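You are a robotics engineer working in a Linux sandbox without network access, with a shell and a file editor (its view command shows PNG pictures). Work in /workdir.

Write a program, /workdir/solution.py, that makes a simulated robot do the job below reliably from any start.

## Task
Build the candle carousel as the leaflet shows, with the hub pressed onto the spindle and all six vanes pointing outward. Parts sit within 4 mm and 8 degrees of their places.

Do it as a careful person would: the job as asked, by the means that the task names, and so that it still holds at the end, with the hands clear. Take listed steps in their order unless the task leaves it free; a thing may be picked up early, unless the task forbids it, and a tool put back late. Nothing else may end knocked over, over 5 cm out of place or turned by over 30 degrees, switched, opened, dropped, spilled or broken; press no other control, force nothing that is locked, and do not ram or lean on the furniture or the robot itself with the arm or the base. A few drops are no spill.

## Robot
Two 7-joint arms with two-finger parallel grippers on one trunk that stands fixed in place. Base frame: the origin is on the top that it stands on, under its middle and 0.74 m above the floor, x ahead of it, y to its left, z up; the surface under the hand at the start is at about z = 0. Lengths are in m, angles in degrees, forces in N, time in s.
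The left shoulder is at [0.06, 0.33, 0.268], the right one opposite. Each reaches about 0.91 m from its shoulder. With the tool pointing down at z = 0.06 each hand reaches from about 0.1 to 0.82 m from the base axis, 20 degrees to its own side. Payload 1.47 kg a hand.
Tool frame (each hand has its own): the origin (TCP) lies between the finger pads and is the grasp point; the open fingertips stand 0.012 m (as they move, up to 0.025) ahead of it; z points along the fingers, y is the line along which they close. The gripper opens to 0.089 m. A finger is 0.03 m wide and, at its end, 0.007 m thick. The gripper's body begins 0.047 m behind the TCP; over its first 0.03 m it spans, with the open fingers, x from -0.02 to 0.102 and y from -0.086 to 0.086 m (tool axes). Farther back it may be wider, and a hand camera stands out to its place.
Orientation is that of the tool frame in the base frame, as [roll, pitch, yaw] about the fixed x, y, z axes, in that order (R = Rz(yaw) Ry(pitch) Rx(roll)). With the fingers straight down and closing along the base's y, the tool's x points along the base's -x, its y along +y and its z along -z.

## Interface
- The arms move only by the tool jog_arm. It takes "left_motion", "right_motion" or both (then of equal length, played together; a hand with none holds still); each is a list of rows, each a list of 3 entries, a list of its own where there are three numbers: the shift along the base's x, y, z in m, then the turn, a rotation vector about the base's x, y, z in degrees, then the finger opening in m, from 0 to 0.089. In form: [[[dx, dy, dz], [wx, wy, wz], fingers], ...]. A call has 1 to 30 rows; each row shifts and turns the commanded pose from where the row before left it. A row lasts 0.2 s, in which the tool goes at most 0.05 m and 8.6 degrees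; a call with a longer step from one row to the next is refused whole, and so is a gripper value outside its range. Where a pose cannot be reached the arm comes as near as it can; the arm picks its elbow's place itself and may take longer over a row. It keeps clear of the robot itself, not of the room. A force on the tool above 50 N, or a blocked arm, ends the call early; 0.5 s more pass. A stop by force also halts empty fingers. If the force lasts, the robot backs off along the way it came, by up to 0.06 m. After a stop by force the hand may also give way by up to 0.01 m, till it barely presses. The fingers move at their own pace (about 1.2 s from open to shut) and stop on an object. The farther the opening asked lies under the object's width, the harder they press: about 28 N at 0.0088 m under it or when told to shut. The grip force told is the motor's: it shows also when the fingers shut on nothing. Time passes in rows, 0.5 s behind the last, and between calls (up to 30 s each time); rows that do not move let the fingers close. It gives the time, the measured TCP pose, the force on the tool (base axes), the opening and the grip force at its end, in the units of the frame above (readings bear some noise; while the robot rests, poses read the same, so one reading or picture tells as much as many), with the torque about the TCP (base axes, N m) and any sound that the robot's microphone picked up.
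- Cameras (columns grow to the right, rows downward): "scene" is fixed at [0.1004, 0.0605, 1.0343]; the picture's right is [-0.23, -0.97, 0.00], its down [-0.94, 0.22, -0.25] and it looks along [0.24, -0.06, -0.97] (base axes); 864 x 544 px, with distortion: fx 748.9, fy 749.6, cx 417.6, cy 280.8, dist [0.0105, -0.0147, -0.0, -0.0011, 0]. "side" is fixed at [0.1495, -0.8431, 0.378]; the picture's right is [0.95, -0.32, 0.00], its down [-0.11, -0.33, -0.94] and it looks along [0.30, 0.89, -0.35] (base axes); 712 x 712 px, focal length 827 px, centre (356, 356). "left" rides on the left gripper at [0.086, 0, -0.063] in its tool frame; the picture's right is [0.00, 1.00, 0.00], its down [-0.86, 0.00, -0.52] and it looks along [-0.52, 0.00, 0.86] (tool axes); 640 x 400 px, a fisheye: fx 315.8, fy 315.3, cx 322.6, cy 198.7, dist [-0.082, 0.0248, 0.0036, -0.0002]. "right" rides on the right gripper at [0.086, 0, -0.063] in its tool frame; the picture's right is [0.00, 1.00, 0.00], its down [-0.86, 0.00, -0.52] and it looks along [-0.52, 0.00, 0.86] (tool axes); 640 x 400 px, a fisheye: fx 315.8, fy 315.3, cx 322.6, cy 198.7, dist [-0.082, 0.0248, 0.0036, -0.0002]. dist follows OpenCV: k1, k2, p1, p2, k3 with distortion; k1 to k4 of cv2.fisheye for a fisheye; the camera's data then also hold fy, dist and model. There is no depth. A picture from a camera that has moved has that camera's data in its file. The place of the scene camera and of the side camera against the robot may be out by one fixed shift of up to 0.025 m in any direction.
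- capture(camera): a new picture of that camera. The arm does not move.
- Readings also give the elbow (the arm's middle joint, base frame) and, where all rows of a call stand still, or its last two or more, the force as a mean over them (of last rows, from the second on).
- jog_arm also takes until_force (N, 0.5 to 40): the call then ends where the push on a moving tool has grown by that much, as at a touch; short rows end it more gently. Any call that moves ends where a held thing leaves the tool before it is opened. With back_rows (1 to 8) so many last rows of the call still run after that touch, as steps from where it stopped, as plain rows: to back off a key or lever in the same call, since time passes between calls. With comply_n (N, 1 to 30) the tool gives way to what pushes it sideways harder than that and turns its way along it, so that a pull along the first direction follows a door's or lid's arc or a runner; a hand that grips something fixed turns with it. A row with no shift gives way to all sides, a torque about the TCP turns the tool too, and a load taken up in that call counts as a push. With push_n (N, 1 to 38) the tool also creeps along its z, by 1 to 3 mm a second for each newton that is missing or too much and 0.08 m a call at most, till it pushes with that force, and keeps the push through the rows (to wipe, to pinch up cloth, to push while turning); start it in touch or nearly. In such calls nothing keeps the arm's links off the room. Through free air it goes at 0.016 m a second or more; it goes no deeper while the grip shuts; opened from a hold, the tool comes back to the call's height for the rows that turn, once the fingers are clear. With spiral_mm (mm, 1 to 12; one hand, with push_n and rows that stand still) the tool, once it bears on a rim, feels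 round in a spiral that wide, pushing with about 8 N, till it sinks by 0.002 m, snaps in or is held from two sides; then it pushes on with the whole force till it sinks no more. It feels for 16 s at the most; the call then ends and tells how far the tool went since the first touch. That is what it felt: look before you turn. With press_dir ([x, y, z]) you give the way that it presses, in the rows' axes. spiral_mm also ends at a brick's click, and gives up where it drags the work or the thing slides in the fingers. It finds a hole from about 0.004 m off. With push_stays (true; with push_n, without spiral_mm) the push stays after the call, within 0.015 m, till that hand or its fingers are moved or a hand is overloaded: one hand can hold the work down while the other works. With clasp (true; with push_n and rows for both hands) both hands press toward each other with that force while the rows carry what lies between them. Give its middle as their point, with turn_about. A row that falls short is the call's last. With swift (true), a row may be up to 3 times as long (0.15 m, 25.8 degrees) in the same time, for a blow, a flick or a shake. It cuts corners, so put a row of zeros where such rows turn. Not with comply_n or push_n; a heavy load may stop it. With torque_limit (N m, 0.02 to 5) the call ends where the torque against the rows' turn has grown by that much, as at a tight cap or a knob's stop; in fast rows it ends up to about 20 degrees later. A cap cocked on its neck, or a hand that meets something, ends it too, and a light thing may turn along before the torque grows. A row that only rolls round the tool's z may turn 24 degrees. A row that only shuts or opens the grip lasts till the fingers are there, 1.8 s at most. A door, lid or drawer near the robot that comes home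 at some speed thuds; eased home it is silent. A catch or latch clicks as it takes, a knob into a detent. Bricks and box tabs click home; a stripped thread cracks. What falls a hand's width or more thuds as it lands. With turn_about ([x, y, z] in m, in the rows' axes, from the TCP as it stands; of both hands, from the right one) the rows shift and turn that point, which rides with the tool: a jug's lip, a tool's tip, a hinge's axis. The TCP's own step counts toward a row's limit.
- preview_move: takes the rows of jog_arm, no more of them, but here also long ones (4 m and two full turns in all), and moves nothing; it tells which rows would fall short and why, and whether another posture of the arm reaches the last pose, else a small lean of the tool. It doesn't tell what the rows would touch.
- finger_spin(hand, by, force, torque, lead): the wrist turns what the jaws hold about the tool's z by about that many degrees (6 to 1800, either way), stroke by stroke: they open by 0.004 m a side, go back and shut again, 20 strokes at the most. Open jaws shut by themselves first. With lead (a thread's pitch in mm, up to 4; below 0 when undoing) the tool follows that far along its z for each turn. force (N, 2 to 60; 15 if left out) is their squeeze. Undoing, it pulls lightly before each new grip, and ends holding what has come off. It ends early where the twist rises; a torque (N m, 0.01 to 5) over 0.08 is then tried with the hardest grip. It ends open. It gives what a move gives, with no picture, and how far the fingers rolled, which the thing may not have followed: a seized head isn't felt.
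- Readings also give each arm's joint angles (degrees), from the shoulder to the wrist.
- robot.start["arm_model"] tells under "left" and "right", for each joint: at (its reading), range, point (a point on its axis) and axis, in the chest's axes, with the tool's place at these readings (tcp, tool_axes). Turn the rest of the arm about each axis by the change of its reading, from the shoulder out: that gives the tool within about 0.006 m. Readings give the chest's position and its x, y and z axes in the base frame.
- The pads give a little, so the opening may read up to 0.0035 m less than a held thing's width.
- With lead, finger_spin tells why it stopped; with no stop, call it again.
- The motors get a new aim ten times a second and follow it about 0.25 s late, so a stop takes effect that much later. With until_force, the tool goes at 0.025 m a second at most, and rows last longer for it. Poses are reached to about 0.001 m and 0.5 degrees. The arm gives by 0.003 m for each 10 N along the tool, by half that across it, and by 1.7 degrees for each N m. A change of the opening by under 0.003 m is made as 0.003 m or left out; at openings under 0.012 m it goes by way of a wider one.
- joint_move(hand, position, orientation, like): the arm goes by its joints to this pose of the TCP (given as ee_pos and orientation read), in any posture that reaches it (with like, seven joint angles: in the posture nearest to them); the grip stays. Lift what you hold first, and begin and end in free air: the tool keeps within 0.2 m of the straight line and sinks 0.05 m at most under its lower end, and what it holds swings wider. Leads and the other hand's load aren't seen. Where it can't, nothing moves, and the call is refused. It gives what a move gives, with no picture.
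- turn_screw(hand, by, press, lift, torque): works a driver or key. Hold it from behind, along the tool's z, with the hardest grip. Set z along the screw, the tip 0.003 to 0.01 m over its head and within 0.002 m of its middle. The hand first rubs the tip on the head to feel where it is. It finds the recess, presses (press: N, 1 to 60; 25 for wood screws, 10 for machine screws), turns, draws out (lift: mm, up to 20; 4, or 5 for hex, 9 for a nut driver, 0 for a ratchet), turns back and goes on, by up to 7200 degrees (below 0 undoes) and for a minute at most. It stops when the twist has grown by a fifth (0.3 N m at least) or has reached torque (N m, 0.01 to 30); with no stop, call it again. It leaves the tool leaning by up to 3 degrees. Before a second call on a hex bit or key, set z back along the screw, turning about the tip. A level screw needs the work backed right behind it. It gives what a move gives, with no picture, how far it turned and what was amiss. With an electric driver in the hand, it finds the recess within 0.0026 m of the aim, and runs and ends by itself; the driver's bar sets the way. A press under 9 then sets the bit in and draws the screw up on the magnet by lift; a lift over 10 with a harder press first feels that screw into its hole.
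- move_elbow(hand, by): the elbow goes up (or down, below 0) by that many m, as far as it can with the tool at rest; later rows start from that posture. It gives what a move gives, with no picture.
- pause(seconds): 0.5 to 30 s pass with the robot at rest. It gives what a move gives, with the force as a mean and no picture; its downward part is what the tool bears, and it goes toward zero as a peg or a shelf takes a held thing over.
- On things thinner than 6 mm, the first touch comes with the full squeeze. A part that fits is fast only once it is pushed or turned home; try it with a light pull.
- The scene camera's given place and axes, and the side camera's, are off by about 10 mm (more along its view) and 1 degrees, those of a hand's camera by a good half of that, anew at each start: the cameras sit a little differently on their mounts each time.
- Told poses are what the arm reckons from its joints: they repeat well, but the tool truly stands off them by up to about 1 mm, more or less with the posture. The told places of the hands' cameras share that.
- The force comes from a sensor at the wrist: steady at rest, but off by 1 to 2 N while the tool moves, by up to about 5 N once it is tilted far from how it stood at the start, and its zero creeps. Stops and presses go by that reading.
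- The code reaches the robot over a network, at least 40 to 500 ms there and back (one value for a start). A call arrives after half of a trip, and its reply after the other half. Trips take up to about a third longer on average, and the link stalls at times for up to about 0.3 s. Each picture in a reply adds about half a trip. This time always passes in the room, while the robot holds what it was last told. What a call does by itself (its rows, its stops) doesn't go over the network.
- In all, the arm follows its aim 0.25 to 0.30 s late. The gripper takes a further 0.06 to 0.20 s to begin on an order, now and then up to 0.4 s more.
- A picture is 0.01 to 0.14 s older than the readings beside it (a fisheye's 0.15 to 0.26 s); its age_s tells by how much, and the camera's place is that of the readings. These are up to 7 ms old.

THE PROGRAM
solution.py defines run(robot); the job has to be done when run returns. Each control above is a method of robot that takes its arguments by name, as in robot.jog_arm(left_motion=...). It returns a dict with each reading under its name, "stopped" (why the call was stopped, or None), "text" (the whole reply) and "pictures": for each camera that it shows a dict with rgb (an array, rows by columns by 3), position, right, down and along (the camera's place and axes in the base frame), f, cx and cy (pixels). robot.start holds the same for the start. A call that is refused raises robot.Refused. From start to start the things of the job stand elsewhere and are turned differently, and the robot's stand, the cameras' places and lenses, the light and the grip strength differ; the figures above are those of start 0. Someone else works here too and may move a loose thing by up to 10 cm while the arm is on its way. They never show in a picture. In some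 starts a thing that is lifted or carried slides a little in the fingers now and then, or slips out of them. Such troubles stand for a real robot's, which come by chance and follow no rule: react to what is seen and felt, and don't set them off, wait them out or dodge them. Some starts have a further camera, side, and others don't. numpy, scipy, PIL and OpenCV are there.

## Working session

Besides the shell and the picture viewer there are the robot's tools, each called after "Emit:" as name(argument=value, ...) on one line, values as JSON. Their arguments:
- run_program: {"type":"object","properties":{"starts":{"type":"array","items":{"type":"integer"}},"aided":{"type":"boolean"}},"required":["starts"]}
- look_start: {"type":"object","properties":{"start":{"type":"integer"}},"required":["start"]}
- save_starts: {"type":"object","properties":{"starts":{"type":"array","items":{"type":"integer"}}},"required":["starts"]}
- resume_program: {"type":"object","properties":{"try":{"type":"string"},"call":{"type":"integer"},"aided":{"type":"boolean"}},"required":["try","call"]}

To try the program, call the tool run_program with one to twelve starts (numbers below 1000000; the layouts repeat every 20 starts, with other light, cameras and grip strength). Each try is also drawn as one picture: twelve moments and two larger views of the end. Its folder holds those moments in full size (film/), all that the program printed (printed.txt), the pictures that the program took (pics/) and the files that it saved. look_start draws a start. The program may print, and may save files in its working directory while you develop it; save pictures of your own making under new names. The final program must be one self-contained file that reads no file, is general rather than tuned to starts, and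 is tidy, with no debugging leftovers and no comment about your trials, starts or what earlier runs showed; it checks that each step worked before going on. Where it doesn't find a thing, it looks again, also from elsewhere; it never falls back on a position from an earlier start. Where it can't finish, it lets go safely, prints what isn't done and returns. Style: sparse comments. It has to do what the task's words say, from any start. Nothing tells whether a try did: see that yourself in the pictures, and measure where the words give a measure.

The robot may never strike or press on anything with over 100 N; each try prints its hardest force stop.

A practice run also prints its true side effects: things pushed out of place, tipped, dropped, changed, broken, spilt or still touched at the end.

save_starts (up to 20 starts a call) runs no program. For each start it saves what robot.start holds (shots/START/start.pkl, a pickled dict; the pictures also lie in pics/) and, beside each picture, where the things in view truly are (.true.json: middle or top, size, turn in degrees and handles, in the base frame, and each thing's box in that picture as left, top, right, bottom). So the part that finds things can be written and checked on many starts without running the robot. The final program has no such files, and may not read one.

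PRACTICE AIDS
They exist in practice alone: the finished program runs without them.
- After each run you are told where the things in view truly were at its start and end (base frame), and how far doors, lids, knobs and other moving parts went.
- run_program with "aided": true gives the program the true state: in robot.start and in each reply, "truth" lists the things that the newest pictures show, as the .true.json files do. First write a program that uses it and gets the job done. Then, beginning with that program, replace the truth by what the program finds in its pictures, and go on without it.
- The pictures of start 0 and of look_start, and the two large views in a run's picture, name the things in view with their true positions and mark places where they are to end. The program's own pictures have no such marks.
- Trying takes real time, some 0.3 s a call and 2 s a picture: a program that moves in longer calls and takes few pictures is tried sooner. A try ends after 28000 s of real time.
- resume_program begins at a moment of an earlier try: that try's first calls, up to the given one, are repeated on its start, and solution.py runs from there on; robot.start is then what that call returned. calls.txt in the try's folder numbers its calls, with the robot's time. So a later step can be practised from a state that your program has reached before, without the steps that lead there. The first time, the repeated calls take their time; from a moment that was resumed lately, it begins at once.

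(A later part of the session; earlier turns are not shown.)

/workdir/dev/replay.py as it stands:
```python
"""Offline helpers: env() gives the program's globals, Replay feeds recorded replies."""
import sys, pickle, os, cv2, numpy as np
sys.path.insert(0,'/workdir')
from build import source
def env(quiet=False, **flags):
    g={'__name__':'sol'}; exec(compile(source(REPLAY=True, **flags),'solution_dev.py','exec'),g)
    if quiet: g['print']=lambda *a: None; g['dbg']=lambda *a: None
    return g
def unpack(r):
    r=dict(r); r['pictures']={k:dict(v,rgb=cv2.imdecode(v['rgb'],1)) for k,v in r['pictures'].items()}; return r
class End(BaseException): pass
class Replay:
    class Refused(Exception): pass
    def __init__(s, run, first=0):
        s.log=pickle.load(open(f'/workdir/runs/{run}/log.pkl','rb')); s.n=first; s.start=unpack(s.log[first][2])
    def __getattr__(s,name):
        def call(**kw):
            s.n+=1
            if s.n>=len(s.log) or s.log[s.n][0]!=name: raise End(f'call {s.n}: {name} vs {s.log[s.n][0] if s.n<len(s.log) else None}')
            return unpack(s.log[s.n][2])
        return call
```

```bash
cd /workdir; cat src/d_arm.py src/e_world.py
```

```text
# ---------------------------------------------------------------- the arms

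class Trouble(Exception):
    """A move or a step did not go as planned."""


def split(T):
    """A tool's turn as its lean from straight down (a rotation vector) and its yaw."""
    tilt = swing(-Z, T[:3, 2])
    return tilt, heading(turn(-tilt) @ -T[:3, 0])


def tool_at(position, yaw, tilt=(0, 0, 0)):
    return frame(position, turn(tilt) @ turn(Z * yaw) @ DOWN)


def viewpoint(target, distance, yaw, slope):
    """The tool pose whose camera looks at a target along a heading, sloping so far from straight down."""
    axes = turn(Z * yaw) @ turn(Y * (22 - slope)) @ DOWN
    return frame(target - distance * turn(Z * yaw) @ turn(Y * -slope) @ -Z - axes @ MOUNT[:3, 3], axes)


class Arm:
    def __init__(self, robot, side):
        self.robot, self.side, self.sign = robot, side, 1 if side == 'left' else -1
        self.shoulder = np.array([0.06, 0.33 * self.sign, 0.268])
        self.home = tool_at([0.39, 0.48 * self.sign, 0.36], 130 * self.sign)
        self.told_mount, self.fix, self.slack, self.calibrated = MOUNT, frame(), np.zeros(6), False
        self.load, self.grip, self.taken, self.heard = None, None, None, ''
        self.read(robot.start)
        self.opening, self.aim = min(self.gap, 89), self.reading

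    def read(self, reply):
        axes = Rotation.from_euler('xyz', reply[self.side + '_orientation'], degrees=True).as_matrix()
        self.reading = frame(reply[self.side + '_ee_pos'], axes)
        self.gap = reply[self.side + '_finger_gap'] / MM
        self.force = np.array(reply[self.side + '_wrist_force'])
        self.joints = reply[self.side + '_joint angles']
        self.heard += str(reply.get('heard') or '')

    @property
    def pose(self):
        return shifted(self.reading, self.slack)

    def look(self):
        shot = Shot(self.robot.capture(camera=self.side)['pictures'][self.side], self.reading, self.gap)
        shot.correct(self.told_mount, self.fix)
        self.slack = offset(self.reading, shot.tool)
        return shot

    def wrist(self, T):
        return apply(T, Z * -0.247) - self.shoulder

    def twist(self, T):
        """About how far the last joint is wound, from 0 to 360 degrees."""
        return self.sign * (split(T)[1] - heading(self.wrist(T))) % 360

    def strain(self, T):
        """Zero for an easy pose, one at the edge of the arm's reach."""
        reach = np.linalg.norm(self.wrist(T))
        return max(0, (0.30 - reach) / 0.07, (reach - 0.58) / 0.08, (abs(self.twist(T) - 180) - 120) / 46)

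    def between(self, A, B, step=0.04):
        """Poses from A to B, with the hand turning the way that its last joint allows."""
        (tilt_a, yaw_a), (tilt_b, yaw_b) = split(A), split(B)
        yaw = wrap(yaw_b - yaw_a)
        if abs(yaw) > 25:
            yaw = self.sign * (self.twist(B) - self.twist(A)) + wrap(heading(self.wrist(B)) - heading(self.wrist(A)))
        count = int(np.ceil(max(apart(A, B) / step, np.hypot(yaw, np.linalg.norm(tilt_b - tilt_a)) / 8, 1)))
        return [tool_at(A[:3, 3] + s * (B[:3, 3] - A[:3, 3]), yaw_a + s * yaw, tilt_a + s * (tilt_b - tilt_a))
                for s in np.arange(1, count + 1) / count]

    def path(self, keys):
        return [T for A, B in zip(keys, keys[1:]) if np.abs(offset(A, B)).max() > 0.1 for T in self.between(A, B) + [B]]

    def rows(self, poses):
        goals = [shifted(T, -self.slack) for T in poses]
        return [[(B[:3, 3] - A[:3, 3]).tolist(), turn_of(B[:3, :3] @ A[:3, :3].T).tolist(), float(self.opening * MM)]
                for A, B in zip([self.aim] + goals, goals)]

    def reaches(self, keys):
        """Whether the arm could go on from its present posture through these poses."""
        poses = self.path(keys) or keys
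        rows = self.rows(poses[::-int(np.ceil(len(poses) / 30))][::-1])
        return 'fall short' not in self.robot.preview_move(**{self.side + '_motion': rows})['text']

    def play(self, poses, **options):
        """Goes through the poses; true if a force that was asked for ended the move."""
        rows = self.rows(poses)
        for first in range(0, len(rows), 30):
            reply = self.robot.jog_arm(**{self.side + '_motion': rows[first:first + 30]}, **options)
            self.read(reply)
            goal = shifted(poses[:first + 30][-1], -self.slack)
            miss = offset(goal, self.reading)
            if reply['stopped'] or 'out of reach' in reply['text'] and np.abs(miss).max() > 2:
                self.aim = self.reading
                if 'as much as was asked' in (reply['stopped'] or ''):
                    return True
                raise Trouble(reply['stopped'] or f'the {self.side} arm fell short')
        # The arm rests a little off its aim each time, so only part of a small miss is corrected.
        share = 0 if options or np.linalg.norm(self.force) > 2.5 else 0.4 if np.abs(miss).max() < 1.8 else 1
        self.aim = shifted(goal, share * miss)
        return False

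    @property
    def aimed(self):
        return shifted(self.aim, self.slack)

    def go(self, goal, step=0.04):
        self.play(self.between(self.aimed, goal, step) + [goal])

    def feel(self, goal, force, step=1.5 * MM):
        return self.play(self.between(self.aimed, goal, step), until_force=force)

    def open(self, opening):
        self.opening = opening
        self.play([self.aimed])

    def wait(self, seconds):
        self.read(self.robot.pause(seconds=seconds))

    def grips(self, kind):
        return max(kind.width - 4, kind.squeeze + 0.7) < self.gap < kind.width + 1.5

    def lift_elbow(self):
        if abs(self.joints[2]) > 35:
            self.read(self.robot.move_elbow(hand=self.side, by=0.3))


# ---------------------------------------------------------------- what is on the table

TABLE = (0.09, -0.46), (0.53, 0.46)
ROBOT = np.vstack([balls([[x, 0, z] for z in range(0, 700, 40) for x in (0, 15)], 58),
                   balls([[60, y, z] for z in range(0, 330, 50) for y in (-330, 330)], 75)])


class Thing:
    """A part, at a pose in the frame of the part that carries it or else in the base frame."""

    def __init__(self, kind):
        self.kind, self.local, self.rest, self.seat, self.lost = kind, frame(), frame(), None, True

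    @property
    def support(self):
        return self.seat and self.seat.support

    def lay(self, pose, seat=None):
        """Notes that the part rests at this pose, loose or on a seat."""
        self.seat, self.lost = seat, False
        self.put(pose)
        self.rest = self.local

    @property
    def pose(self):
        return self.support.pose @ self.local if self.support else self.local

    def put(self, pose):
        self.local = inverse(self.support.pose) @ pose if self.support else pose

    def settled(self):
        """The pose at which the part would rest in its present place."""
        axes = turn(swing(self.local[:3, :3] @ self.rest[2, :3], Z)) @ self.local[:3, :3]
        local = frame([*self.local[:2, 3], self.rest[2, 3]], axes)
        return self.support.pose @ local if self.support else local

    def room(self, pose=None):
        T = self.pose if pose is None else pose
        return np.column_stack([apply(T, self.kind.room[:, :3]), self.kind.room[:, 3]])


def gap_between(a, b):
    """The least distance between two sets of balls."""
    return float((np.linalg.norm(a[:, None, :3] - b[None, :, :3], axis=2) - a[:, 3:] - b[:, 3]).min())


def overlap(eye, a, b):
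    """The share of the balls a that another ball lies before or behind, seen from the eye."""
    (ua, ra), (ub, rb) = ((unit(s[:, :3] - eye), s[:, 3] / np.linalg.norm(s[:, :3] - eye, axis=1)) for s in (a, b))
    return float(np.mean((np.linalg.norm(ua[:, None] - ub, axis=2) < ra[:, None] + rb).any(axis=1)))


def clearance(tool, boxes, obstacles):
    """The least distance of the hand's boxes from a set of balls."""
    points = apply(inverse(tool), obstacles[:, :3])
    outside = np.maximum(boxes[:, None, 0] - points, points - boxes[:, None, 1]).clip(0)
    return float((np.linalg.norm(outside, axis=2) - obstacles[:, 3]).min())


def lowest(tool, boxes):
    """The height of the lowest corner of the hand's boxes."""
    return float((boxes * tool[2, :3]).min(axis=1).sum(axis=1).min() + tool[2, 3])


def match(kind, pose, shots, spread, others=(), reaches=(6, 4, 2.5, 2)):
    """Fits a standing part near a pose; the others' solids may hide it."""
    back = inverse(pose)
    fit = Fit([(shot, lambda x, shot=shot: shot.view @ shifted(pose, x), kind.outline,
                kind.solids + placed(shot.fingers + list(others), back)) for shot in shots], spread, reaches=reaches)
    fit.pose = shifted(pose, fit.x)
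    return fit


def match_held(kind, grip, shot, others):
    """Fits a part between the fingers, at the pose that it had in the tool's frame and where it may have slid."""
    view = shot.view @ shot.tool

    def solids(x):
        return kind.solids + placed(shot.fingers + others, inverse(shot.tool @ nudge(x) @ grip))

    def attempt(x, spread):
        fit = Fit([(shot, lambda x: view @ nudge(x) @ grip, kind.outline, solids(x))], spread, x)
        fit.pose = nudge(fit.x) @ grip
        return fit

    firm = attempt(np.zeros(6), (0.6, 0.15, 0.6, 0.25, 0.4, 0.3))
    eye = inverse(view @ grip)[:3, 3]
    rows = kind.outline(eye)
    rows = rows[~hidden(eye, rows[:, :3], solids(np.zeros(6)))]
    slides = np.array([[x, 0, z, 0, pitch, 0] for x in (-8, -4, 0, 4, 8) for z in range(-16, 21, 2) for pitch in range(-12, 13, 2)], float)
    best = likeliest(shot, rows, [view @ nudge(x) @ grip for x in slides], 3)
    loose = max((attempt(x, (3, 0.15, 8, 0.25, 5, 0.3)) for x in [firm.x, *slides[best]]), key=lambda fit: fit.count)
    return firm, loose


def told_mount(shots):
    """Where the robot takes the camera to sit on the tool, apart from a steady offset of the arm's readings."""
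    rows = np.vstack([np.hstack([shot.reading[:3, :3], np.eye(3)]) for shot in shots] + [0.3 * np.eye(6)[3:]])
    places = np.r_[np.concatenate([shot.told[:3, 3] - shot.reading[:3, 3] for shot in shots]), np.zeros(3)]
    axes = Rotation.from_matrix([shot.reading[:3, :3].T @ shot.told[:3, :3] for shot in shots]).mean().as_matrix()
    return frame(np.linalg.lstsq(rows, places, rcond=None)[0][:3], axes)


def finger_view(shot):
    rows = finger_outline(shot.gap)
    return shot, lambda x: inverse(MOUNT @ nudge(x)) @ frame(np.array(x[-3:]) * MM + X * 0.4 * MM), lambda eye: rows, []


def fix_by_fingers(shot):
    """How the camera sits on its mount, roughly, from where it sees the fingers."""
    across, along = np.arange(-13.5, 13.6, 1.5), np.arange(-32, 33, 4)
    shifts = np.array([[x, y, z, 0, 0, 0, 0, 0, 0] for z in along for x in across for y in across])
    best = likeliest(shot, finger_outline(shot.gap), [frame(-x[:3] * MM) @ inverse(MOUNT) for x in shifts], 4)
    fits = [Fit([finger_view(shot)], [10, 10, 20, 0.3, 0.3, 0.3, 0, 0, 0], shifts[i], (4, 3, 2, 2)) for i in best]
    return max(fits, key=lambda fit: fit.count)


def fix_by_base(shots, base, rough):
    """How the camera sits on its mount, from the fingers and the carousel's base seen from several sides."""
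    views = [(shot, lambda x, shot=shot: inverse(shot.tool @ MOUNT @ nudge(x)) @ shifted(base, x[6:12]), Base.outline,
              Base.solids + placed(shot.fingers, inverse(base))) for shot in shots]
    spread = [10, 10, 20, 0.7, 0.7, 0.7, 5, 5, 0.2, 0.05, 0.05, 3, 0.2, 0.05, 0.2]
    return Fit(views + [finger_view(shot) for shot in shots], spread, np.r_[rough[:6], np.zeros(9)], (8, 6, 4, 2.5, 2, 2))
```

```bash
cd /workdir; head -c 29000 src/f_job.py
```

```text
# ---------------------------------------------------------------- moving about and looking

RACKS, TALLEST = 32 * MM, 255 * MM
COUNTS = {Base: 1, Spindle: 1, Vane: 6, Hub: 1, Bridge: 1, Taper: 4, Pillar: 2}
OVERVIEW = [(0.3, 0.0, 260, 15), (0.28, 0.2, 190, 22), (0.33, 0.3, 100, 25), (0.35, 0.25, 35, 22)]


class Seat:
    def __init__(self, kind, support, at, yaw=0):
        self.kind, self.support, self.place = kind, support, frame(np.array(at) * MM) @ spin(yaw)

    @property
    def pose(self):
        return self.support.pose @ self.place

    def nearest(self, pose):
        """The seated pose that is turned most like the given one."""
        yaw = heading((inverse(self.pose) @ pose)[:3, 0])
        return self.pose @ spin(yaw if self.kind.notch < 60 else yaw - wrap(yaw, self.kind.notch))

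    def bears(self, pose):
        miss = offset(self.nearest(pose), pose)
        return np.linalg.norm(miss[:3]) < 3.5 and np.linalg.norm(miss[3:]) < 7


class Bench:
    """The two arms and what is known of the parts on the table."""

    def __init__(self, robot):
        self.robot = robot
        self.arms = [Arm(robot, 'left'), Arm(robot, 'right')]
        self.things = [Thing(kind) for kind, count in COUNTS.items() for _ in range(count)]
        self.base, self.spindle, self.hub = (self.all(kind)[0] for kind in (Base, Spindle, Hub))
        self.failures = []

    def all(self, kind):
        return [thing for thing in self.things if thing.kind is kind]

    def known(self, *without):
        return [thing for thing in self.things if not thing.lost and thing not in without]

    def lost(self, kind=None):
        return [thing for thing in self.things if thing.lost and kind in (None, thing.kind)]

    def obstacles(self, *without):
        return np.vstack([ROBOT] + [thing.room() for thing in self.known(*without)])

    def solids(self, *without):
        return [solid for thing in self.known(*without) for solid in placed(thing.kind.solids, thing.pose)]

    def cost(self, arm, tool, gap, obstacles):
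        """How tight and how awkward a pose is, and whether one like it has failed before."""
        boxes = hand_boxes(gap)
        room = min(clearance(raised(tool, h), boxes, obstacles) for h in (0, 0.02, 0.04, 0.06))
        strain = max(arm.strain(tool), arm.strain(raised(tool, 0.06)))
        failed = sum(other is arm and np.abs(offset(T, tool)).max() < 25 for other, T in self.failures)
        return strain ** 2 + 5 * max(0, strain - 0.8) + max(0, 1 - room / 0.025) ** 2 + 300 * max(0, 0.006 - room) + 0.6 * failed

    def route(self, arm, lead, goal, gap, load=None, grip=None):
        """Key poses of the lowest free way that the arm can follow, from the end of the lead to over the goal."""
        obstacles, boxes, start = self.obstacles(load), hand_boxes(gap), lead[-1]
        floor, previews = TALLEST if self.base.lost else RACKS, 0

        def room(T):
            least = min(clearance(T, boxes, obstacles), lowest(T, boxes) - floor)
            if load:
                held = load.room(T @ grip)
                least = min(least, gap_between(held, obstacles), (held[:, 2] - held[:, 3]).min() - floor)
            return least

        for margin in (14 * MM, 6 * MM):
            for height in np.arange(min(start[2, 3], goal[2, 3]), 0.49, 0.015):
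                A, B = (raised(T, max(0, height - T[2, 3])) for T in (start, goal))
                if min(room(A), room(B)) < margin:
                    continue
                middle = [0.36, (A[1, 3] + B[1, 3]) / 2, max(A[2, 3], B[2, 3])]
                for keys in ([A, B], [A, frame(A[:3, 3], B[:3, :3]), B], [A, frame(B[:3, 3], A[:3, :3]), B],
                             [A, frame(middle, A[:3, :3]), frame(middle, B[:3, :3]), B]):
                    ease = max(1.3, arm.strain(A), arm.strain(B)) + 0.01
                    if previews < 8 and all(room(T) > margin and arm.strain(T) < ease
                                            for P, Q in zip(keys, keys[1:]) for T in arm.between(P, Q, 0.012)):
                        previews += 1
                        if arm.reaches(lead + keys + [goal]):
                            return lead + keys
        raise Trouble(f'the {arm.side} arm has no free way')

    def travel(self, arm, goal, down=True):
        keys = self.route(arm, [arm.aimed], goal, max(arm.gap, arm.opening), arm.load, arm.grip)
        arm.play(arm.path(keys + [goal] * down) or [arm.aimed])

    def park(self, arm):
        if apart(arm.pose, arm.home) > 0.02:
            self.travel(arm, arm.home)
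        arm.lift_elbow()

    def use(self, arm):
        """Gets the other arm out of the way, and eases this one if its elbow has wandered far."""
        for other in self.arms:
            if other is not arm or abs(arm.joints[2]) > 75:
                self.park(other)

    def overview(self, arm, places=OVERVIEW):
        self.use(arm)
        arm.opening, shots = 89, []
        for x, y, yaw, slope in places:
            self.travel(arm, viewpoint(np.array([x, y * arm.sign, 0]), 0.42, yaw * arm.sign, slope))
            shots.append(arm.look())
        return shots

    def views(self, arm, target, distance, slope, count):
        """Pictures of a place from several sides."""
        poses = [viewpoint(target, distance, yaw, slope) for yaw in range(0, 360, 15)]
        costs = np.array([self.cost(arm, T, arm.opening, self.obstacles()) for T in poses])
        chosen = []
        for _ in range(count):
            best = int(np.argmin(costs))
            chosen.append(poses[best])
            likeness = np.cos(np.radians(15 * (np.arange(24) - best)))
            costs += 2 * (likeness if count < 3 else likeness.clip(0)) ** 2
        shots = []
        for T in sorted(chosen, key=lambda T: arm.twist(T), reverse=arm.twist(arm.pose) > 180):
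            try:
                self.travel(arm, T)
            except Trouble:
                self.failures.append((arm, T))
                raise
            shots.append(arm.look())
        return shots

    def calibrate(self, arm, shots):
        """Finds how the arm's camera sits on the hand, and corrects the pictures by it."""
        def adopt(x):
            arm.fix = nudge(x)
            for shot in shots:
                shot.correct(arm.told_mount, arm.fix)

        arm.told_mount = told_mount(shots)
        adopt(np.zeros(6))
        rough = max((fix_by_fingers(shot) for shot in shots[:2]), key=lambda fit: fit.count)
        dbg('fingers', rough, offset(MOUNT, arm.told_mount))  #dev
        adopt(rough.x)
        score, base = search(shots, Base, Base.rests[0], Base.turns, *TABLE, count=1, cell=3 * MM)[0]
        if score < 0.35:
            raise Trouble('the base is not in sight')
        close = []
        for yaw, slope, opening in ((20, 30, 89), (130, 12, 45), (240, 30, 24)):
            arm.opening = opening
            arm.go(viewpoint(base[:3, 3] + Z * 0.02, 0.22, yaw * arm.sign, slope), 0.045)
            close.append(arm.look())
        arm.opening = 89
        arm.go(raised(arm.pose, arm.home[2, 3] - arm.pose[2, 3]), 0.045)
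        base = match(Base, base, close[:1], Base.spread, reaches=(10, 6, 4, 2)).pose
        fit = fix_by_base(close + shots[:1], base, rough.x)
        dbg('calibration', fit, score)  #dev
        if fit.score < 0.7:
            raise Trouble('the pictures of the base do not agree')
        adopt(fit.x)
        arm.calibrated = True

    def fit(self, thing, shots, spread=None):
        others = self.solids(thing, *(arm.load for arm in self.arms))
        others += [solid for arm in self.arms if arm.load for solid in placed(arm.load.kind.solids, arm.pose @ arm.grip)]
        if not thing.support and lean(thing.pose) < 30:
            others += placed(thing.kind.rack, thing.settled())
        shots = sorted(shots, key=lambda shot: apart(shot.pose, thing.pose))[:4]
        return match(thing.kind, thing.settled(), shots, spread or thing.kind.spread, others)

    def confirm(self, thing, shots, spread=None):
        """Measures a part anew, or notes that it is no longer where it was."""
        fit = self.fit(thing, shots, spread)
        dbg(thing.kind.name, fit, true_error(thing.kind, fit.pose))  #dev
        if fit.score < 0.45:
            thing.lay(thing.pose)
            thing.lost = True
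        else:
            thing.put(fit.pose)
        return not thing.lost

    def recheck(self, thing, shots, spread=None):
        if not self.confirm(thing, shots, spread):
            raise Trouble(f'the {thing.kind.name} is not where it was')

    def survey(self, shots, kinds=COUNTS, area=TABLE):
        """Searches the pictures for the parts whose places are not known."""
        for kind in filter(self.lost, kinds):
            found, probe = [], Thing(kind)
            for rest in kind.rests:
                for score, pose in search(shots, kind, rest, kind.turns, *area, COUNTS[kind] + 4, kind.cell * MM):
                    probe.lay(pose)
                    if gap_between(probe.room(), self.obstacles()) > -8 * MM:
                        fit = self.fit(probe, shots)
                        found.append((fit.score + score, fit.score, pose, fit.pose))
            for total, score, rest, pose in sorted(found, key=lambda entry: -entry[0]):
                if score > 0.5 and total > 0.9 and self.lost(kind) and gap_between(probe.room(pose), self.obstacles()) > -6 * MM:
                    thing = self.lost(kind)[0]
                    if kind is Base and pose[:3, 0] @ thing.pose[:3, 0] < 0:
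                        pose = pose @ spin(180)
                    thing.lay(rest)
                    thing.put(pose)
                    dbg(f'found {kind.name} {total:.2f} {score:.2f}', thing.pose, true_error(kind, pose))  #dev


# ---------------------------------------------------------------- the job

ASIDE = [(0, 0), (0, 0), (1.2, 0), (-1.2, 0), (0, 1), (0, -1), (2.4, 0), (-2.4, 0), (0, 0)]
SIGHTING = {Bridge: (0.15, 0.15, 0.1, 0.02, 0.02, 0.1), Hub: (0.15, 0.15, 0.1, 0.02, 0.02, 0.1), Vane: (3, 3, 1, 0.7, 0.7, 8)}
SEATED = {Pillar: (0.3, 0.3, 0.4, 2, 2, 0), Spindle: (0.3, 0.3, 0.4, 2, 2, 0), Taper: (0.5, 0.5, 2, 2, 2, 0),
          Bridge: (1, 1, 2, 1, 1, 1), Hub: (1, 1, 2, 1, 1, 6), Vane: (1, 1, 2, 3, 3, 3)}
MISHAPS = 14


def centred(grip, hold):
    """The pose that a part takes in the tool's frame once the fingers have squared it up."""
    x = offset(frame(), grip @ hold)
    return nudge(x * [1, 0, 1, 0, 1, 0]) @ inverse(hold)


class Job(Bench):
    def __init__(self, robot):
        super().__init__(robot)
        self.pressed = False
        self.seats = ([Seat(Pillar, self.base, (x, 0, 7)) for x in (-62, 62)]
                      + [Seat(Spindle, self.base, (0, 0, 6)), Seat(Bridge, self.base, (0, 0, 166))]
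                      + [Seat(Taper, self.base, (*cup, 22)) for cup in Base.cups] + [Seat(Hub, self.base, (0, 0, 203))]
                      + [Seat(Vane, self.hub, level(a) * Hub.socket + Z * Hub.top, a) for a in range(0, 360, 60)])

    def empty(self):
        return [seat for seat in self.seats if not any(thing.seat is seat for thing in self.things)]

    def due(self):
        """The empty seats of the leaflet's next step."""
        empty = self.empty()
        return [seat for seat in empty if seat.kind is empty[0].kind]

    # ------------------------------------------------------------ planning

    def options(self, thing, seat):
        """Ways to bring a part to a seat: cost, arm, hold in the part's frame, the part's turn on the seat."""
        kind, turns = thing.kind, np.arange(0, 360, thing.kind.notch)
        if kind is Hub:
            # The right hand cannot turn to point straight away from its shoulder, so that way goes between two sockets.
            turns = turns + heading(seat.pose[:3, 3] - self.arms[1].shoulder) + 30 - heading(seat.pose[:3, 0])
        obstacles, around = self.obstacles(thing), self.obstacles(thing, seat.support, *[self.spindle] * (kind is Hub))
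        for arm in self.arms:
            for rank, hold in enumerate(kind.holds):
                picks = [(self.cost(arm, tool, kind.opening, obstacles) + 0.4 * overlap((tool @ MOUNT)[:3, 3], thing.room(), obstacles),
                          arm.twist(tool), a) for a in range(0, 360, kind.symmetry) for tool in [thing.pose @ spin(a) @ hold]]
                places = [(self.cost(arm, tool, kind.opening, around), arm.twist(tool), b)
                          for b in turns for tool in [seat.pose @ spin(b) @ hold]]
                cost, a, b = min((first + second + abs(before - after) / 1500, a, b)
                                 for first, before, a in picks for second, after, b in places)
                yield cost + 0.15 * rank + 0.15 * (apart(arm.pose, arm.home) < 0.02), thing, seat, arm, spin(a) @ hold, spin(b - a)

    def choose(self, seats):
        kind, support = seats[0].kind, seats[0].support
        free = [thing for thing in self.known() if thing.kind is kind and not thing.seat]
        if not free:
            raise Trouble(f'a {kind.name} is missing')
        pairs = [(0, thing, seat) for thing in free for seat in seats]
        if kind is Vane:
            # The wheel will overhang the nearest vanes, so they go first and that side is filled last.
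            stock = frame(np.mean([thing.pose[:3, 3] for thing in free], axis=0))
            free = sorted(free, key=lambda thing: apart(thing.pose, support.pose))[:2]
            seats = sorted(seats, key=lambda seat: apart(seat.pose, stock))
            pairs = [(1.5 * i + 1.0 * (j < 2 < len(seats)), thing, seat) for i, thing in enumerate(free) for j, seat in enumerate(seats)]
        return min(((cost + extra, *rest) for extra, thing, seat in pairs for cost, *rest in self.options(thing, seat)),
                   key=lambda option: option[0])

    def plan(self, seats):
        """The best way of the next step that the arm can follow from end to end."""
        for _ in range(6):
            cost, thing, seat, arm, hold, turned = self.choose(seats)
            pick, place = thing.pose @ hold, seat.pose @ turned @ hold
            dbg(f'plan {thing.kind.name} {arm.side} cost {cost:.2f}', pick, place)  #dev
            if cost > 8:
                break
            self.use(arm)
            try:
                lead = self.route(arm, [arm.aimed], pick, thing.kind.opening) + [pick]
                self.route(arm, lead, place, thing.kind.width, thing, inverse(hold))
                return thing, seat, arm, hold, turned
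            except Trouble:
                self.failures += [(arm, pick), (arm, place)]
        raise Trouble(f'no hand can bring the {thing.kind.name} to its place')

    # ------------------------------------------------------------ handling

    def take(self, arm, thing, hold):
        kind = thing.kind
        arm.opening = kind.opening
        self.travel(arm, raised(thing.pose @ hold, 0.055))
        self.recheck(thing, [arm.look()])
        arm.go(raised(thing.pose @ hold, 0.04))
        if arm.feel(thing.pose @ hold, 8, 5 * MM):
            raise Trouble(f'the fingers met something on their way to the {kind.name}')
        self.recheck(thing, [arm.look()])
        if apart(arm.pose, thing.pose @ hold) > 1.5 * MM:
            arm.go(thing.pose @ hold)
        arm.open(kind.squeeze)
        if not arm.grips(kind):
            raise Trouble(f'the fingers missed the {kind.name}')
        arm.load = thing
        arm.grip = arm.taken = centred(inverse(arm.pose) @ thing.pose, hold)
        arm.go(raised(arm.aimed, 0.03), 0.01)

    def sight(self, arm, seat=None):
        """Measures the held part and what it goes onto in one picture."""
        kind, shot = arm.load.kind, arm.look()
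        firm, loose = match_held(kind, arm.taken, shot, self.solids(arm.load))
        dbg('held ' + kind.name, firm, true_error(kind, shot.tool @ firm.pose))  #dev
        dbg('slid ' + kind.name, loose, true_error(kind, shot.tool @ loose.pose))  #dev
        if not arm.grips(kind):
            raise Trouble(f'the {kind.name} has left the fingers')
        if loose.count > 1.15 * firm.count + 2:
            arm.grip = arm.taken = loose.pose
        else:
            arm.grip = firm.pose
        if seat:
            self.recheck(seat.support, [shot], SIGHTING.get(kind))

    def insert(self, arm, seat, goal, rim, floor=0):
        """Lowers the held part past a rim to a floor, both in mm over its seat, and tries a little aside after a miss."""
        kind = arm.load.kind
        force, clear = 4 if kind is Taper or floor else 10, True

        def height():
            return (arm.pose[2, 3] - goal()[2, 3]) / MM

        for along, across in ASIDE:
            yaw = split(goal())[1]
            aim = frame((level(yaw) * along + level(yaw + 90) * across) * MM) @ goal()
            if clear:
                for over in (5, 2):
                    arm.go(raised(aim, (rim + over) * MM))
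            else:
                aim = raised(arm.aimed, -height() * MM)
            arm.feel(raised(aim, (floor or -kind.slack) * MM), force * (1 if clear else 1.5))
            dbg(f'inserted {kind.name} {along} {across}', offset(goal(), arm.pose), arm.force, true_error(kind, arm.pose @ arm.grip))  #dev
            if height() > floor + 3:
                self.sight(arm, seat)
            if height() < floor + (2 if clear else 3):
                return True
            clear = not clear or height() > rim - 4
            if clear:
                arm.go(raised(arm.aimed, max(2, rim + 3 - height()) * MM), 0.01)
        return False

    def approach(self, arm, seat, goal):
        """Brings the held part over its goal, which shifts with what the pictures show."""
        hover = (arm.load.kind.depth + 18) * MM
        self.travel(arm, raised(goal(), hover), down=False)
        for _ in range(4):
            self.sight(arm, seat)
            over = raised(goal(), arm.pose[2, 3] - goal()[2, 3])
            if apart(arm.pose, over) < 5 * MM and apart(over, goal()) < hover + 0.04:
                break
            arm.play(arm.between(arm.aimed, over) + [over] + arm.between(over, raised(goal(), hover), 0.02))

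    def bring(self, arm, seat, turned):
        kind = seat.kind

        def goal():
            return seat.pose @ turned @ inverse(arm.grip)

        def on_spindle():
            return frame((apply(self.spindle.pose, Z * 0.22) - apply(self.base.pose, Z * 0.226)) * [1, 1, 0]) @ goal()

        self.approach(arm, seat, goal)
        stages = {Bridge: [(on_spindle, kind.depth, 45), (goal, 18)], Hub: [(on_spindle, kind.depth)]}.get(kind, [(goal, kind.depth)])
        if not all(self.insert(arm, seat, *stage) for stage in stages):
            raise Trouble(f'the {kind.name} did not go in')

    def release(self, arm):
        opening, arm.load = arm.load.kind.opening, None
        arm.open(opening)
        arm.go(raised(arm.aimed, 0.055), 0.015)

    def put_back(self, arm):
        thing = arm.load

        def goal():
            return thing.settled() @ inverse(arm.grip)

        self.approach(arm, None, goal)
        if not self.insert(arm, None, goal, 5 if thing.kind in (Bridge, Hub) else 24):
            arm.feel(goal(), 3)
        self.release(arm)

    def check_seated(self, thing, shots):
        """Makes sure that a part sits on its seat; if not, it counts as loose again."""
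        self.recheck(thing, shots, SEATED[thing.kind])
        dbg(f'result {thing.kind.name}', offset(thing.seat.nearest(thing.pose), thing.pose))  #dev
        if not thing.seat.bears(thing.pose):
            thing.lay(thing.pose)
            raise Trouble(f'the {thing.kind.name} does not sit right')

    def mount(self, seats):
        """Takes a part and puts it on one of the seats."""
        thing, seat, arm, hold, turned = self.plan(seats)
        kind, tried = thing.kind, thing.pose @ hold
        if kind in (Bridge, Hub):
            self.inspect(arm)
        try:
            self.take(arm, thing, hold)
            tried, arm.heard = seat.pose @ turned @ hold, ''
            self.bring(arm, seat, turned)
        except Trouble:
            self.failures.append((arm, tried))
            raise
        pose = arm.pose @ arm.grip
        thing.lay(seat.nearest(pose) if kind is not Hub else seat.pose @ turned, seat)
        thing.put(pose)
        self.release(arm)
        self.check_seated(thing, [arm.look()])
        if kind is Hub:
            self.press(arm)
        elif kind is not Spindle:
            thing.local = thing.rest
        checkpoint(self)  #dev

    def inspect(self, arm):
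        """Measures the base and the tall parts that stand in it."""
        arm.opening = 70
        shots = self.views(arm, apply(self.base.pose, Z * 0.19), 0.18, 42, 2)
        self.recheck(self.base, shots)
        for thing in self.known():
            if thing.seat and thing.kind in (Pillar, Spindle):
                thing.local = thing.rest
                self.check_seated(thing, shots)

    def press(self, arm):
        """Pushes the hub home by its cap, and keeps the tool on the spindle's axis while the arm gives."""
        tool = frame(apply(self.hub.pose, Z * (Hub.top + fingertip(17) + 2) * MM), arm.aimed[:3, :3])
        arm.opening = 36
        arm.go(raised(tool, 0.025))
        arm.feel(tool, 4, 3 * MM)
        arm.open(0)
        start, axis = arm.aimed, arm.pose[:3, 3]
        for _ in range(22):
            if 'snap' in arm.heard or arm.force[2] > 42:
                break
            arm.play([frame((axis - arm.pose[:3, 3]) * [1, 1, 0] - Z * 2 * MM) @ arm.aimed])
            dbg('press', true_error(Hub, self.hub.pose))  #dev
        self.pressed = 'snap' in arm.heard
        arm.go(start, 4 * MM)
        arm.open(36)
        arm.go(raised(arm.aimed, 0.035), 0.015)
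        self.check_seated(self.hub, [arm.look()])
        self.hub.rest = self.hub.local

    # ------------------------------------------------------------ the whole job

    def free_hands(self):
        for arm in self.arms:
            if arm.load:
                arm.wait(2)
                if arm.grips(arm.load.kind):
                    self.put_back(arm)
                else:
                    arm.load.lost, arm.load = True, None
            if arm.opening < 20:
                arm.open(arm.gap + 16)
            if arm.pose[2, 3] < 0.33:
                arm.go(raised(arm.aimed, arm.home[2, 3] - arm.pose[2, 3]), 0.02)

    def take_stock(self):
        """Looks the table over from both sides and finds the parts that are not where they were."""
        shots = []
        for arm in sorted(self.arms, key=lambda arm: apart(arm.pose, arm.home), reverse=True):
            seen = self.overview(arm)
            if not arm.calibrated:
                self.calibrate(arm, seen)
            shots += seen
        for thing in self.known():
            if not thing.seat:
                self.confirm(thing, shots)
        self.survey(shots)
        if self.lost():
            raise Trouble(f'a {self.lost()[0].kind.name} is not in sight')

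    def build(self):
        mishaps, unsure = 0, True
        unsure = not RESUME  #dev
        while self.due() and mishaps < MISHAPS:
            try:
                if unsure:
                    self.free_hands()
                    self.take_stock()
                    checkpoint(self)  #dev
                unsure = False
                self.mount(self.due())
            except (Trouble, self.robot.Refused) as trouble:
                print(f'Setback: {trouble}')
                mishaps, unsure = mishaps + 1, True
                halt(mishaps)  #dev


def run(robot):
    job = Job(robot)
    RESUME and restore(job, RESUME)  #dev
    job.build()
    for arm in job.arms:
        job.park(arm)
```

```bash
cd /workdir; cat dev/shim.py; cat build.py; cat dev/kit.py; cat tr.sh; cat ov.py; ls dev runs | head -120
```

```text
# ================= development only =================
import os, pickle, time, traceback
np.set_printoptions(precision=2, suppress=True, linewidth=220)
_S = dict(n=0, pic=0, fit=0, t=0.0, log=[], truth={})


def _p(T):
    return f'{T[:3, 3] / MM} yaw {heading(T[:3, 0]):.1f} lean {swing(Z, T[:3, 2] * np.sign(T[2, 2]))[:2]}'


class Logged:
    def __init__(self, robot):
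        self.robot, self.start, self.Refused = robot, robot.start, robot.Refused
        Logged.last = self
        _S['log'].append(('start', {}, self.strip(robot.start)))

    def strip(self, r):
        for t in r.get('truth') or []:
            _S['truth'].setdefault(t['name'], {})
        if r.get('truth'):
            _S['last_truth'] = r['truth']
        r = dict(r)
        r['pictures'] = {k: dict(v, rgb=cv2.imencode('.png', v['rgb'], [cv2.IMWRITE_PNG_COMPRESSION, 1])[1]) for k, v in (r.get('pictures') or {}).items()}
        return r

    def __getattr__(self, name):
        def call(**kw):
            r = getattr(self.robot, name)(**kw)
            _S['n'] += 1
            _S['log'].append((name, kw, self.strip(r)))
            side = 'left' if 'left_motion' in kw or kw.get('hand') == 'left' else 'right'
            if name == 'capture':
                _S['pic'] += 1
                print(f"  #{_S['n']} capture {kw['camera']}")
            elif name == 'pause':
                pass
            elif name == 'preview_move':
                'fall short' in r['text'] and print(f"  #{_S['n']} preview {r['text'][:200]}")
            else:
                rows = kw.get(side + '_motion', [])
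                opts = {k: v for k, v in kw.items() if 'motion' not in k}
                extra = [l for l in r['text'].split('\n') if not l.startswith(('left_', 'right_', 'time', 'chest')) and 'joints allow' not in l]
                print(f"  #{_S['n']} t{r['time']:.0f} {name[:3]} {side[0]} {len(rows)}r {opts or ''} p{np.array(r[side + '_ee_pos']) / MM} o{np.array(r[side + '_orientation'])}"
                      f" F{np.array(r[side + '_wrist_force'])} gap {r[side + '_finger_gap'] / MM:.1f}/{r[side + '_grasp_force']:.0f} q{np.round(r[side + '_joint angles']).astype(int)} e{r[side + '_elbow'][2]:.2f} {' '.join(extra)[:400]}")
            return r
        return call


def overlay(fit, tag):
    ims = []
    for (shot, place, shape, solids), (pts, found, normal, trust) in zip(fit.views, fit.marks):
        if not len(pts):
            continue
        at = shot.project(apply(place(fit.x), pts))
        lo = np.clip(at.min(0) - 25, 0, None).astype(int); hi = np.minimum(at.max(0) + 25, [640, 400]).astype(int)
        k = min(6.0, 640 / max(hi[0] - lo[0], 1), 560 / max(hi[1] - lo[1], 1))
        im = cv2.resize(np.clip(shot.rgb[lo[1]:hi[1], lo[0]:hi[0]] * 1.25, 0, 255).astype(np.uint8), None, fx=k, fy=k, interpolation=cv2.INTER_CUBIC)
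        miss = np.sum((at - found) * normal, axis=1)
        for a, m, t in zip(at, miss, trust):
            c = (0, 255, 0) if abs(m) < 1 and t > 0.3 else (255, 0, 0) if t > 0.3 else (60, 120, 255)
            cv2.circle(im, tuple(np.round(((a - lo + 0.5) * k - 0.5) * 16).astype(int)), 22, c, -1, cv2.LINE_AA, 4)
        ims.append(im)
    if ims:
        h = max(i.shape[0] for i in ims)
        im = np.hstack([np.pad(i, ((0, h - i.shape[0]), (0, 4), (0, 0))) for i in ims[-4:]])
        os.makedirs('fits', exist_ok=True)
        cv2.imwrite(f"fits/{_S['n']:03d}_{tag}.jpg", im[..., ::-1], [cv2.IMWRITE_JPEG_QUALITY, 88])


def dbg(tag, fit=None, *more):
    if isinstance(fit, Fit):
        print(f'    {tag}: score {fit.score:.2f} n {fit.count} x {fit.x}', _p(fit.pose) if hasattr(fit, 'pose') and not tag.startswith(('held', 'slid')) else '', *more)
        overlay(fit, tag.replace(' ', '_'))
    else:
        print('    ' + tag, *[_p(m) if isinstance(m, np.ndarray) and m.shape == (4, 4) else m for m in ((fit,) + more if fit is not None else more)])


NAMES = dict(base='carousel base', pillar='pillar', taper='beeswax taper', spindle='tree spindle', bridge='top bridge', hub='vane hub', vane='vane')
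MIDDLE = dict(base=(0, 0, 20), pillar=(0, 0, 88.5), taper=(0, 0, 40), spindle=(0, 0, 110), bridge=(0, 0, 6), hub=(0, 0, 20.5), vane=(46, 0, 0.4))


def true_error(kind, pose):
    if not _S.get('last_truth'):
        return ''
    c = apply(pose, np.array(MIDDLE[kind.name]) * MM)
    t = min((t for t in _S['last_truth'] if t['name'] == NAMES[kind.name]), key=lambda t: np.linalg.norm(c - t['centre']))
    return f"TRUE{np.round((c - t['centre']) / MM, 1)} yaw {t['yaw']} tilt {t['tilt']}"


def checkpoint(job):
    job.robot.pause(seconds=0.5)
    arms = [{k: v for k, v in a.__dict__.items() if k not in ('robot', 'load')} for a in job.arms]
    things = [dict(t.__dict__, kind=None, seat=job.seats.index(t.seat) if t.seat else None) for t in job.things]
    pickle.dump((things, arms, job.pressed), open(f"state_{_S['n']}.pkl", 'wb'))
    print(f"CHECKPOINT {_S['n']}")


def restore(job, path):
    things, arms, job.pressed = pickle.load(open(path, 'rb'))
    for t, d in zip(job.things, things):
        t.__dict__.update(d, kind=t.kind, seat=None if d['seat'] is None else job.seats[d['seat']])
    for a, d in zip(job.arms, arms):
        a.__dict__.update({k: v for k, v in d.items() if k != 'home'})
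    _S['n'] = int(path.split('_')[-1][:-4])


def halt(mishaps):
    if mishaps >= int(STOP or 99):
        raise RuntimeError('dev stop')


_run = run
import builtins
_out = []


def print(*a):
    text = ' '.join(str(x) for x in a)
    _out.append(text)
    if REPLAY or not text.startswith(('  ', 'CHECK')):
        builtins.print(text)


def run(robot):
    t0 = time.time(); c0 = time.process_time()
    try:
        _run(Logged(robot))
    except Exception:
        print(traceback.format_exc().strip().split('\n')[-1]); _out.append(traceback.format_exc())
        if not REPLAY:
            lg = Logged.last
            lg.pause(seconds=1.5); lg.capture(camera='scene'); lg.capture(camera='left'); lg.capture(camera='right')
    finally:
        if not REPLAY:
            pickle.dump(_S['log'], open('log.pkl', 'wb'))
            open('trace.txt', 'w').write('\n'.join(_out) + '\n')
        print(f"calls {_S['n']} pics {_S['pic']} wall {time.time() - t0:.0f} cpu {time.process_time() - c0:.0f}")
"""python3 build.py [final] [NAME=value ...]: joins src/ into solution.py; lines ending in #dev are for development only."""
import glob, re, sys
def source(final=False, **flags):
    text = ''.join(open(f).read() for f in sorted(glob.glob('/workdir/src/*.py')))
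    if final:
        return ''.join(l for l in text.splitlines(True) if not l.rstrip().endswith('#dev'))
    flags = dict(dict(RESUME=None, STOP=None, REPLAY=False), **flags)
    return text + open('/workdir/dev/shim.py').read() + ''.join(f'{k} = {v!r}\n' for k, v in flags.items())
if __name__ == '__main__':
    flags = dict(a.split('=') for a in sys.argv[1:] if '=' in a)
    text = source('final' in sys.argv, **flags)
    compile(text, 'solution.py', 'exec')
    open('/workdir/solution.py', 'w').write(text)
    print(len(text.splitlines()), 'lines')
import sys, pickle, os, glob, cv2, numpy as np
sys.path.insert(0,'/workdir'); sys.path.insert(0,'/workdir/dev')
from replay import *
np.set_printoptions(precision=2, suppress=True, linewidth=200)
class Run:
    def __init__(s, g, run, first=0):
        s.g=g; s.run=run; s.first=first; s.log=pickle.load(open(f'/workdir/runs/{run}/log.pkl','rb'))
        st=sorted(glob.glob(f'/workdir/runs/{run}/state_*.pkl'))
        s.fix=dict(zip(('left','right'),[(a.get('told_mount',g['MOUNT']),a['fix']) for a in pickle.load(open(st[0],'rb'))[1]]))
    def reply(s,n): return s.log[n-s.first][2]
    def shot(s,n):
        name,kw,r=s.log[n-s.first]; side=kw['camera']; k=n-s.first
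        while side+'_finger_gap' not in s.log[k][2]: k-=1
        sh=s.g['Shot'](unpack(r)['pictures'][side], None, s.log[k][2][side+'_finger_gap']*1000); sh.correct(*s.fix[side]); sh.raw=unpack(r)['pictures'][side]['rgb']; return sh
    def truth(s,n,name=None):
        return [t for t in s.reply(n).get('truth') or [] if name in (None,t['name'])]
def crop(shot, pts, k=6, pad=25):
    at=shot.project(pts); lo=np.clip(at.min(0)-pad,0,None).astype(int); hi=np.minimum(at.max(0)+pad,[640,400]).astype(int)
    im=cv2.resize(shot.raw[lo[1]:hi[1],lo[0]:hi[0]],None,fx=k,fy=k,interpolation=cv2.INTER_CUBIC).copy()
    return im, lambda p: (shot.project(p)-lo+0.5)*k-0.5
def save(ims,name='s'):
    h=max(i.shape[0] for i in ims)
    cv2.imwrite(f'/workdir/v/{name}.png',np.hstack([np.pad(i,((0,h-i.shape[0]),(0,4),(0,0))) for i in ims])[...,::-1])
#!/bin/bash
# tr.sh run [pattern]: compact trace
grep -v capture /workdir/runs/$1/trace.txt | sed -E 's/ q\[[^]]*\]//; s/ +/ /g; s/until_force/uf/; s/stopped in row ([0-9]+) \([a-z]+ hand\): the force on the tool changed.*/FELT row \1/; s/\[ /[/g' | grep -E "${2:-.}" | cut -c1-${W:-200}
import sys,glob,cv2,numpy as np
from PIL import Image
run=sys.argv[1]; H=int(sys.argv[2]); fs=[f for p in sys.argv[3:] for f in sorted(glob.glob(f'/workdir/runs/{run}/fits/{p}*.jpg' if run!='.' else f'/workdir/dev/fits/{p}*.jpg'))]
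rows=[[]]; w=0
for f in fs:
    im=cv2.imread(f); k=H/im.shape[0]; k=min(k,1500/im.shape[1]); im=cv2.resize(im,None,fx=k,fy=k,interpolation=cv2.INTER_AREA); im=np.pad(im,((0,max(0,H-im.shape[0])),(0,3),(0,0)))[:H]
    cv2.putText(im,f.split('/')[-1][:-4],(3,14),0,0.5,(255,255,255),1)
    if w+im.shape[1]>1510 and rows[-1]: rows.append([]); w=0
    rows[-1].append(im); w+=im.shape[1]
rows=[np.hstack(r) for r in rows]; W=max(r.shape[1] for r in rows)
cv2.imwrite('/workdir/v/s.png',np.vstack([np.pad(r,((0,3),(0,W-r.shape[1]),(0,0))) for r in rows]))
dev:
core.py
core_v0.py
cover.py
dv.py
exp1.py
exp2.py
fits
geo1.py
geo2.py
geo3.py
geo4.py
geo5.py
geo6.py
geo7.py
held.pkl
kit.py
left0.npy
left0_cam.npy
left0_tool.npy
lib0.py
mkshots.py
plan.py
replay.py
right0.npy
right0_cam.npy
right0_tool.npy
shim.py
slides.py
src_013
survey.pkl
t1.py
t10.py
t11.py
t12.py
t13.py
t14.py
t15.py
t16.py
t2.py
t3.py
t4.py
t5.py
t6.py
t7.py
t8.py
t9.py

runs:
002_start0
003_start0
004_start0
005_start0
006_start1
006_start13
006_start17
006_start18
006_start3
006_start6
007_start0
008_start0
009_start0
010_start0
011_start0
012_start0
013_start101
013_start102
013_start103
013_start104
013_start105
013_start106
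013_start107
013_start108
013_start109
013_start110
014_start103
015_start111
015_start112
015_start113
015_start114
015_start115
015_start116
015_start117
015_start118
015_start119
015_start120
```

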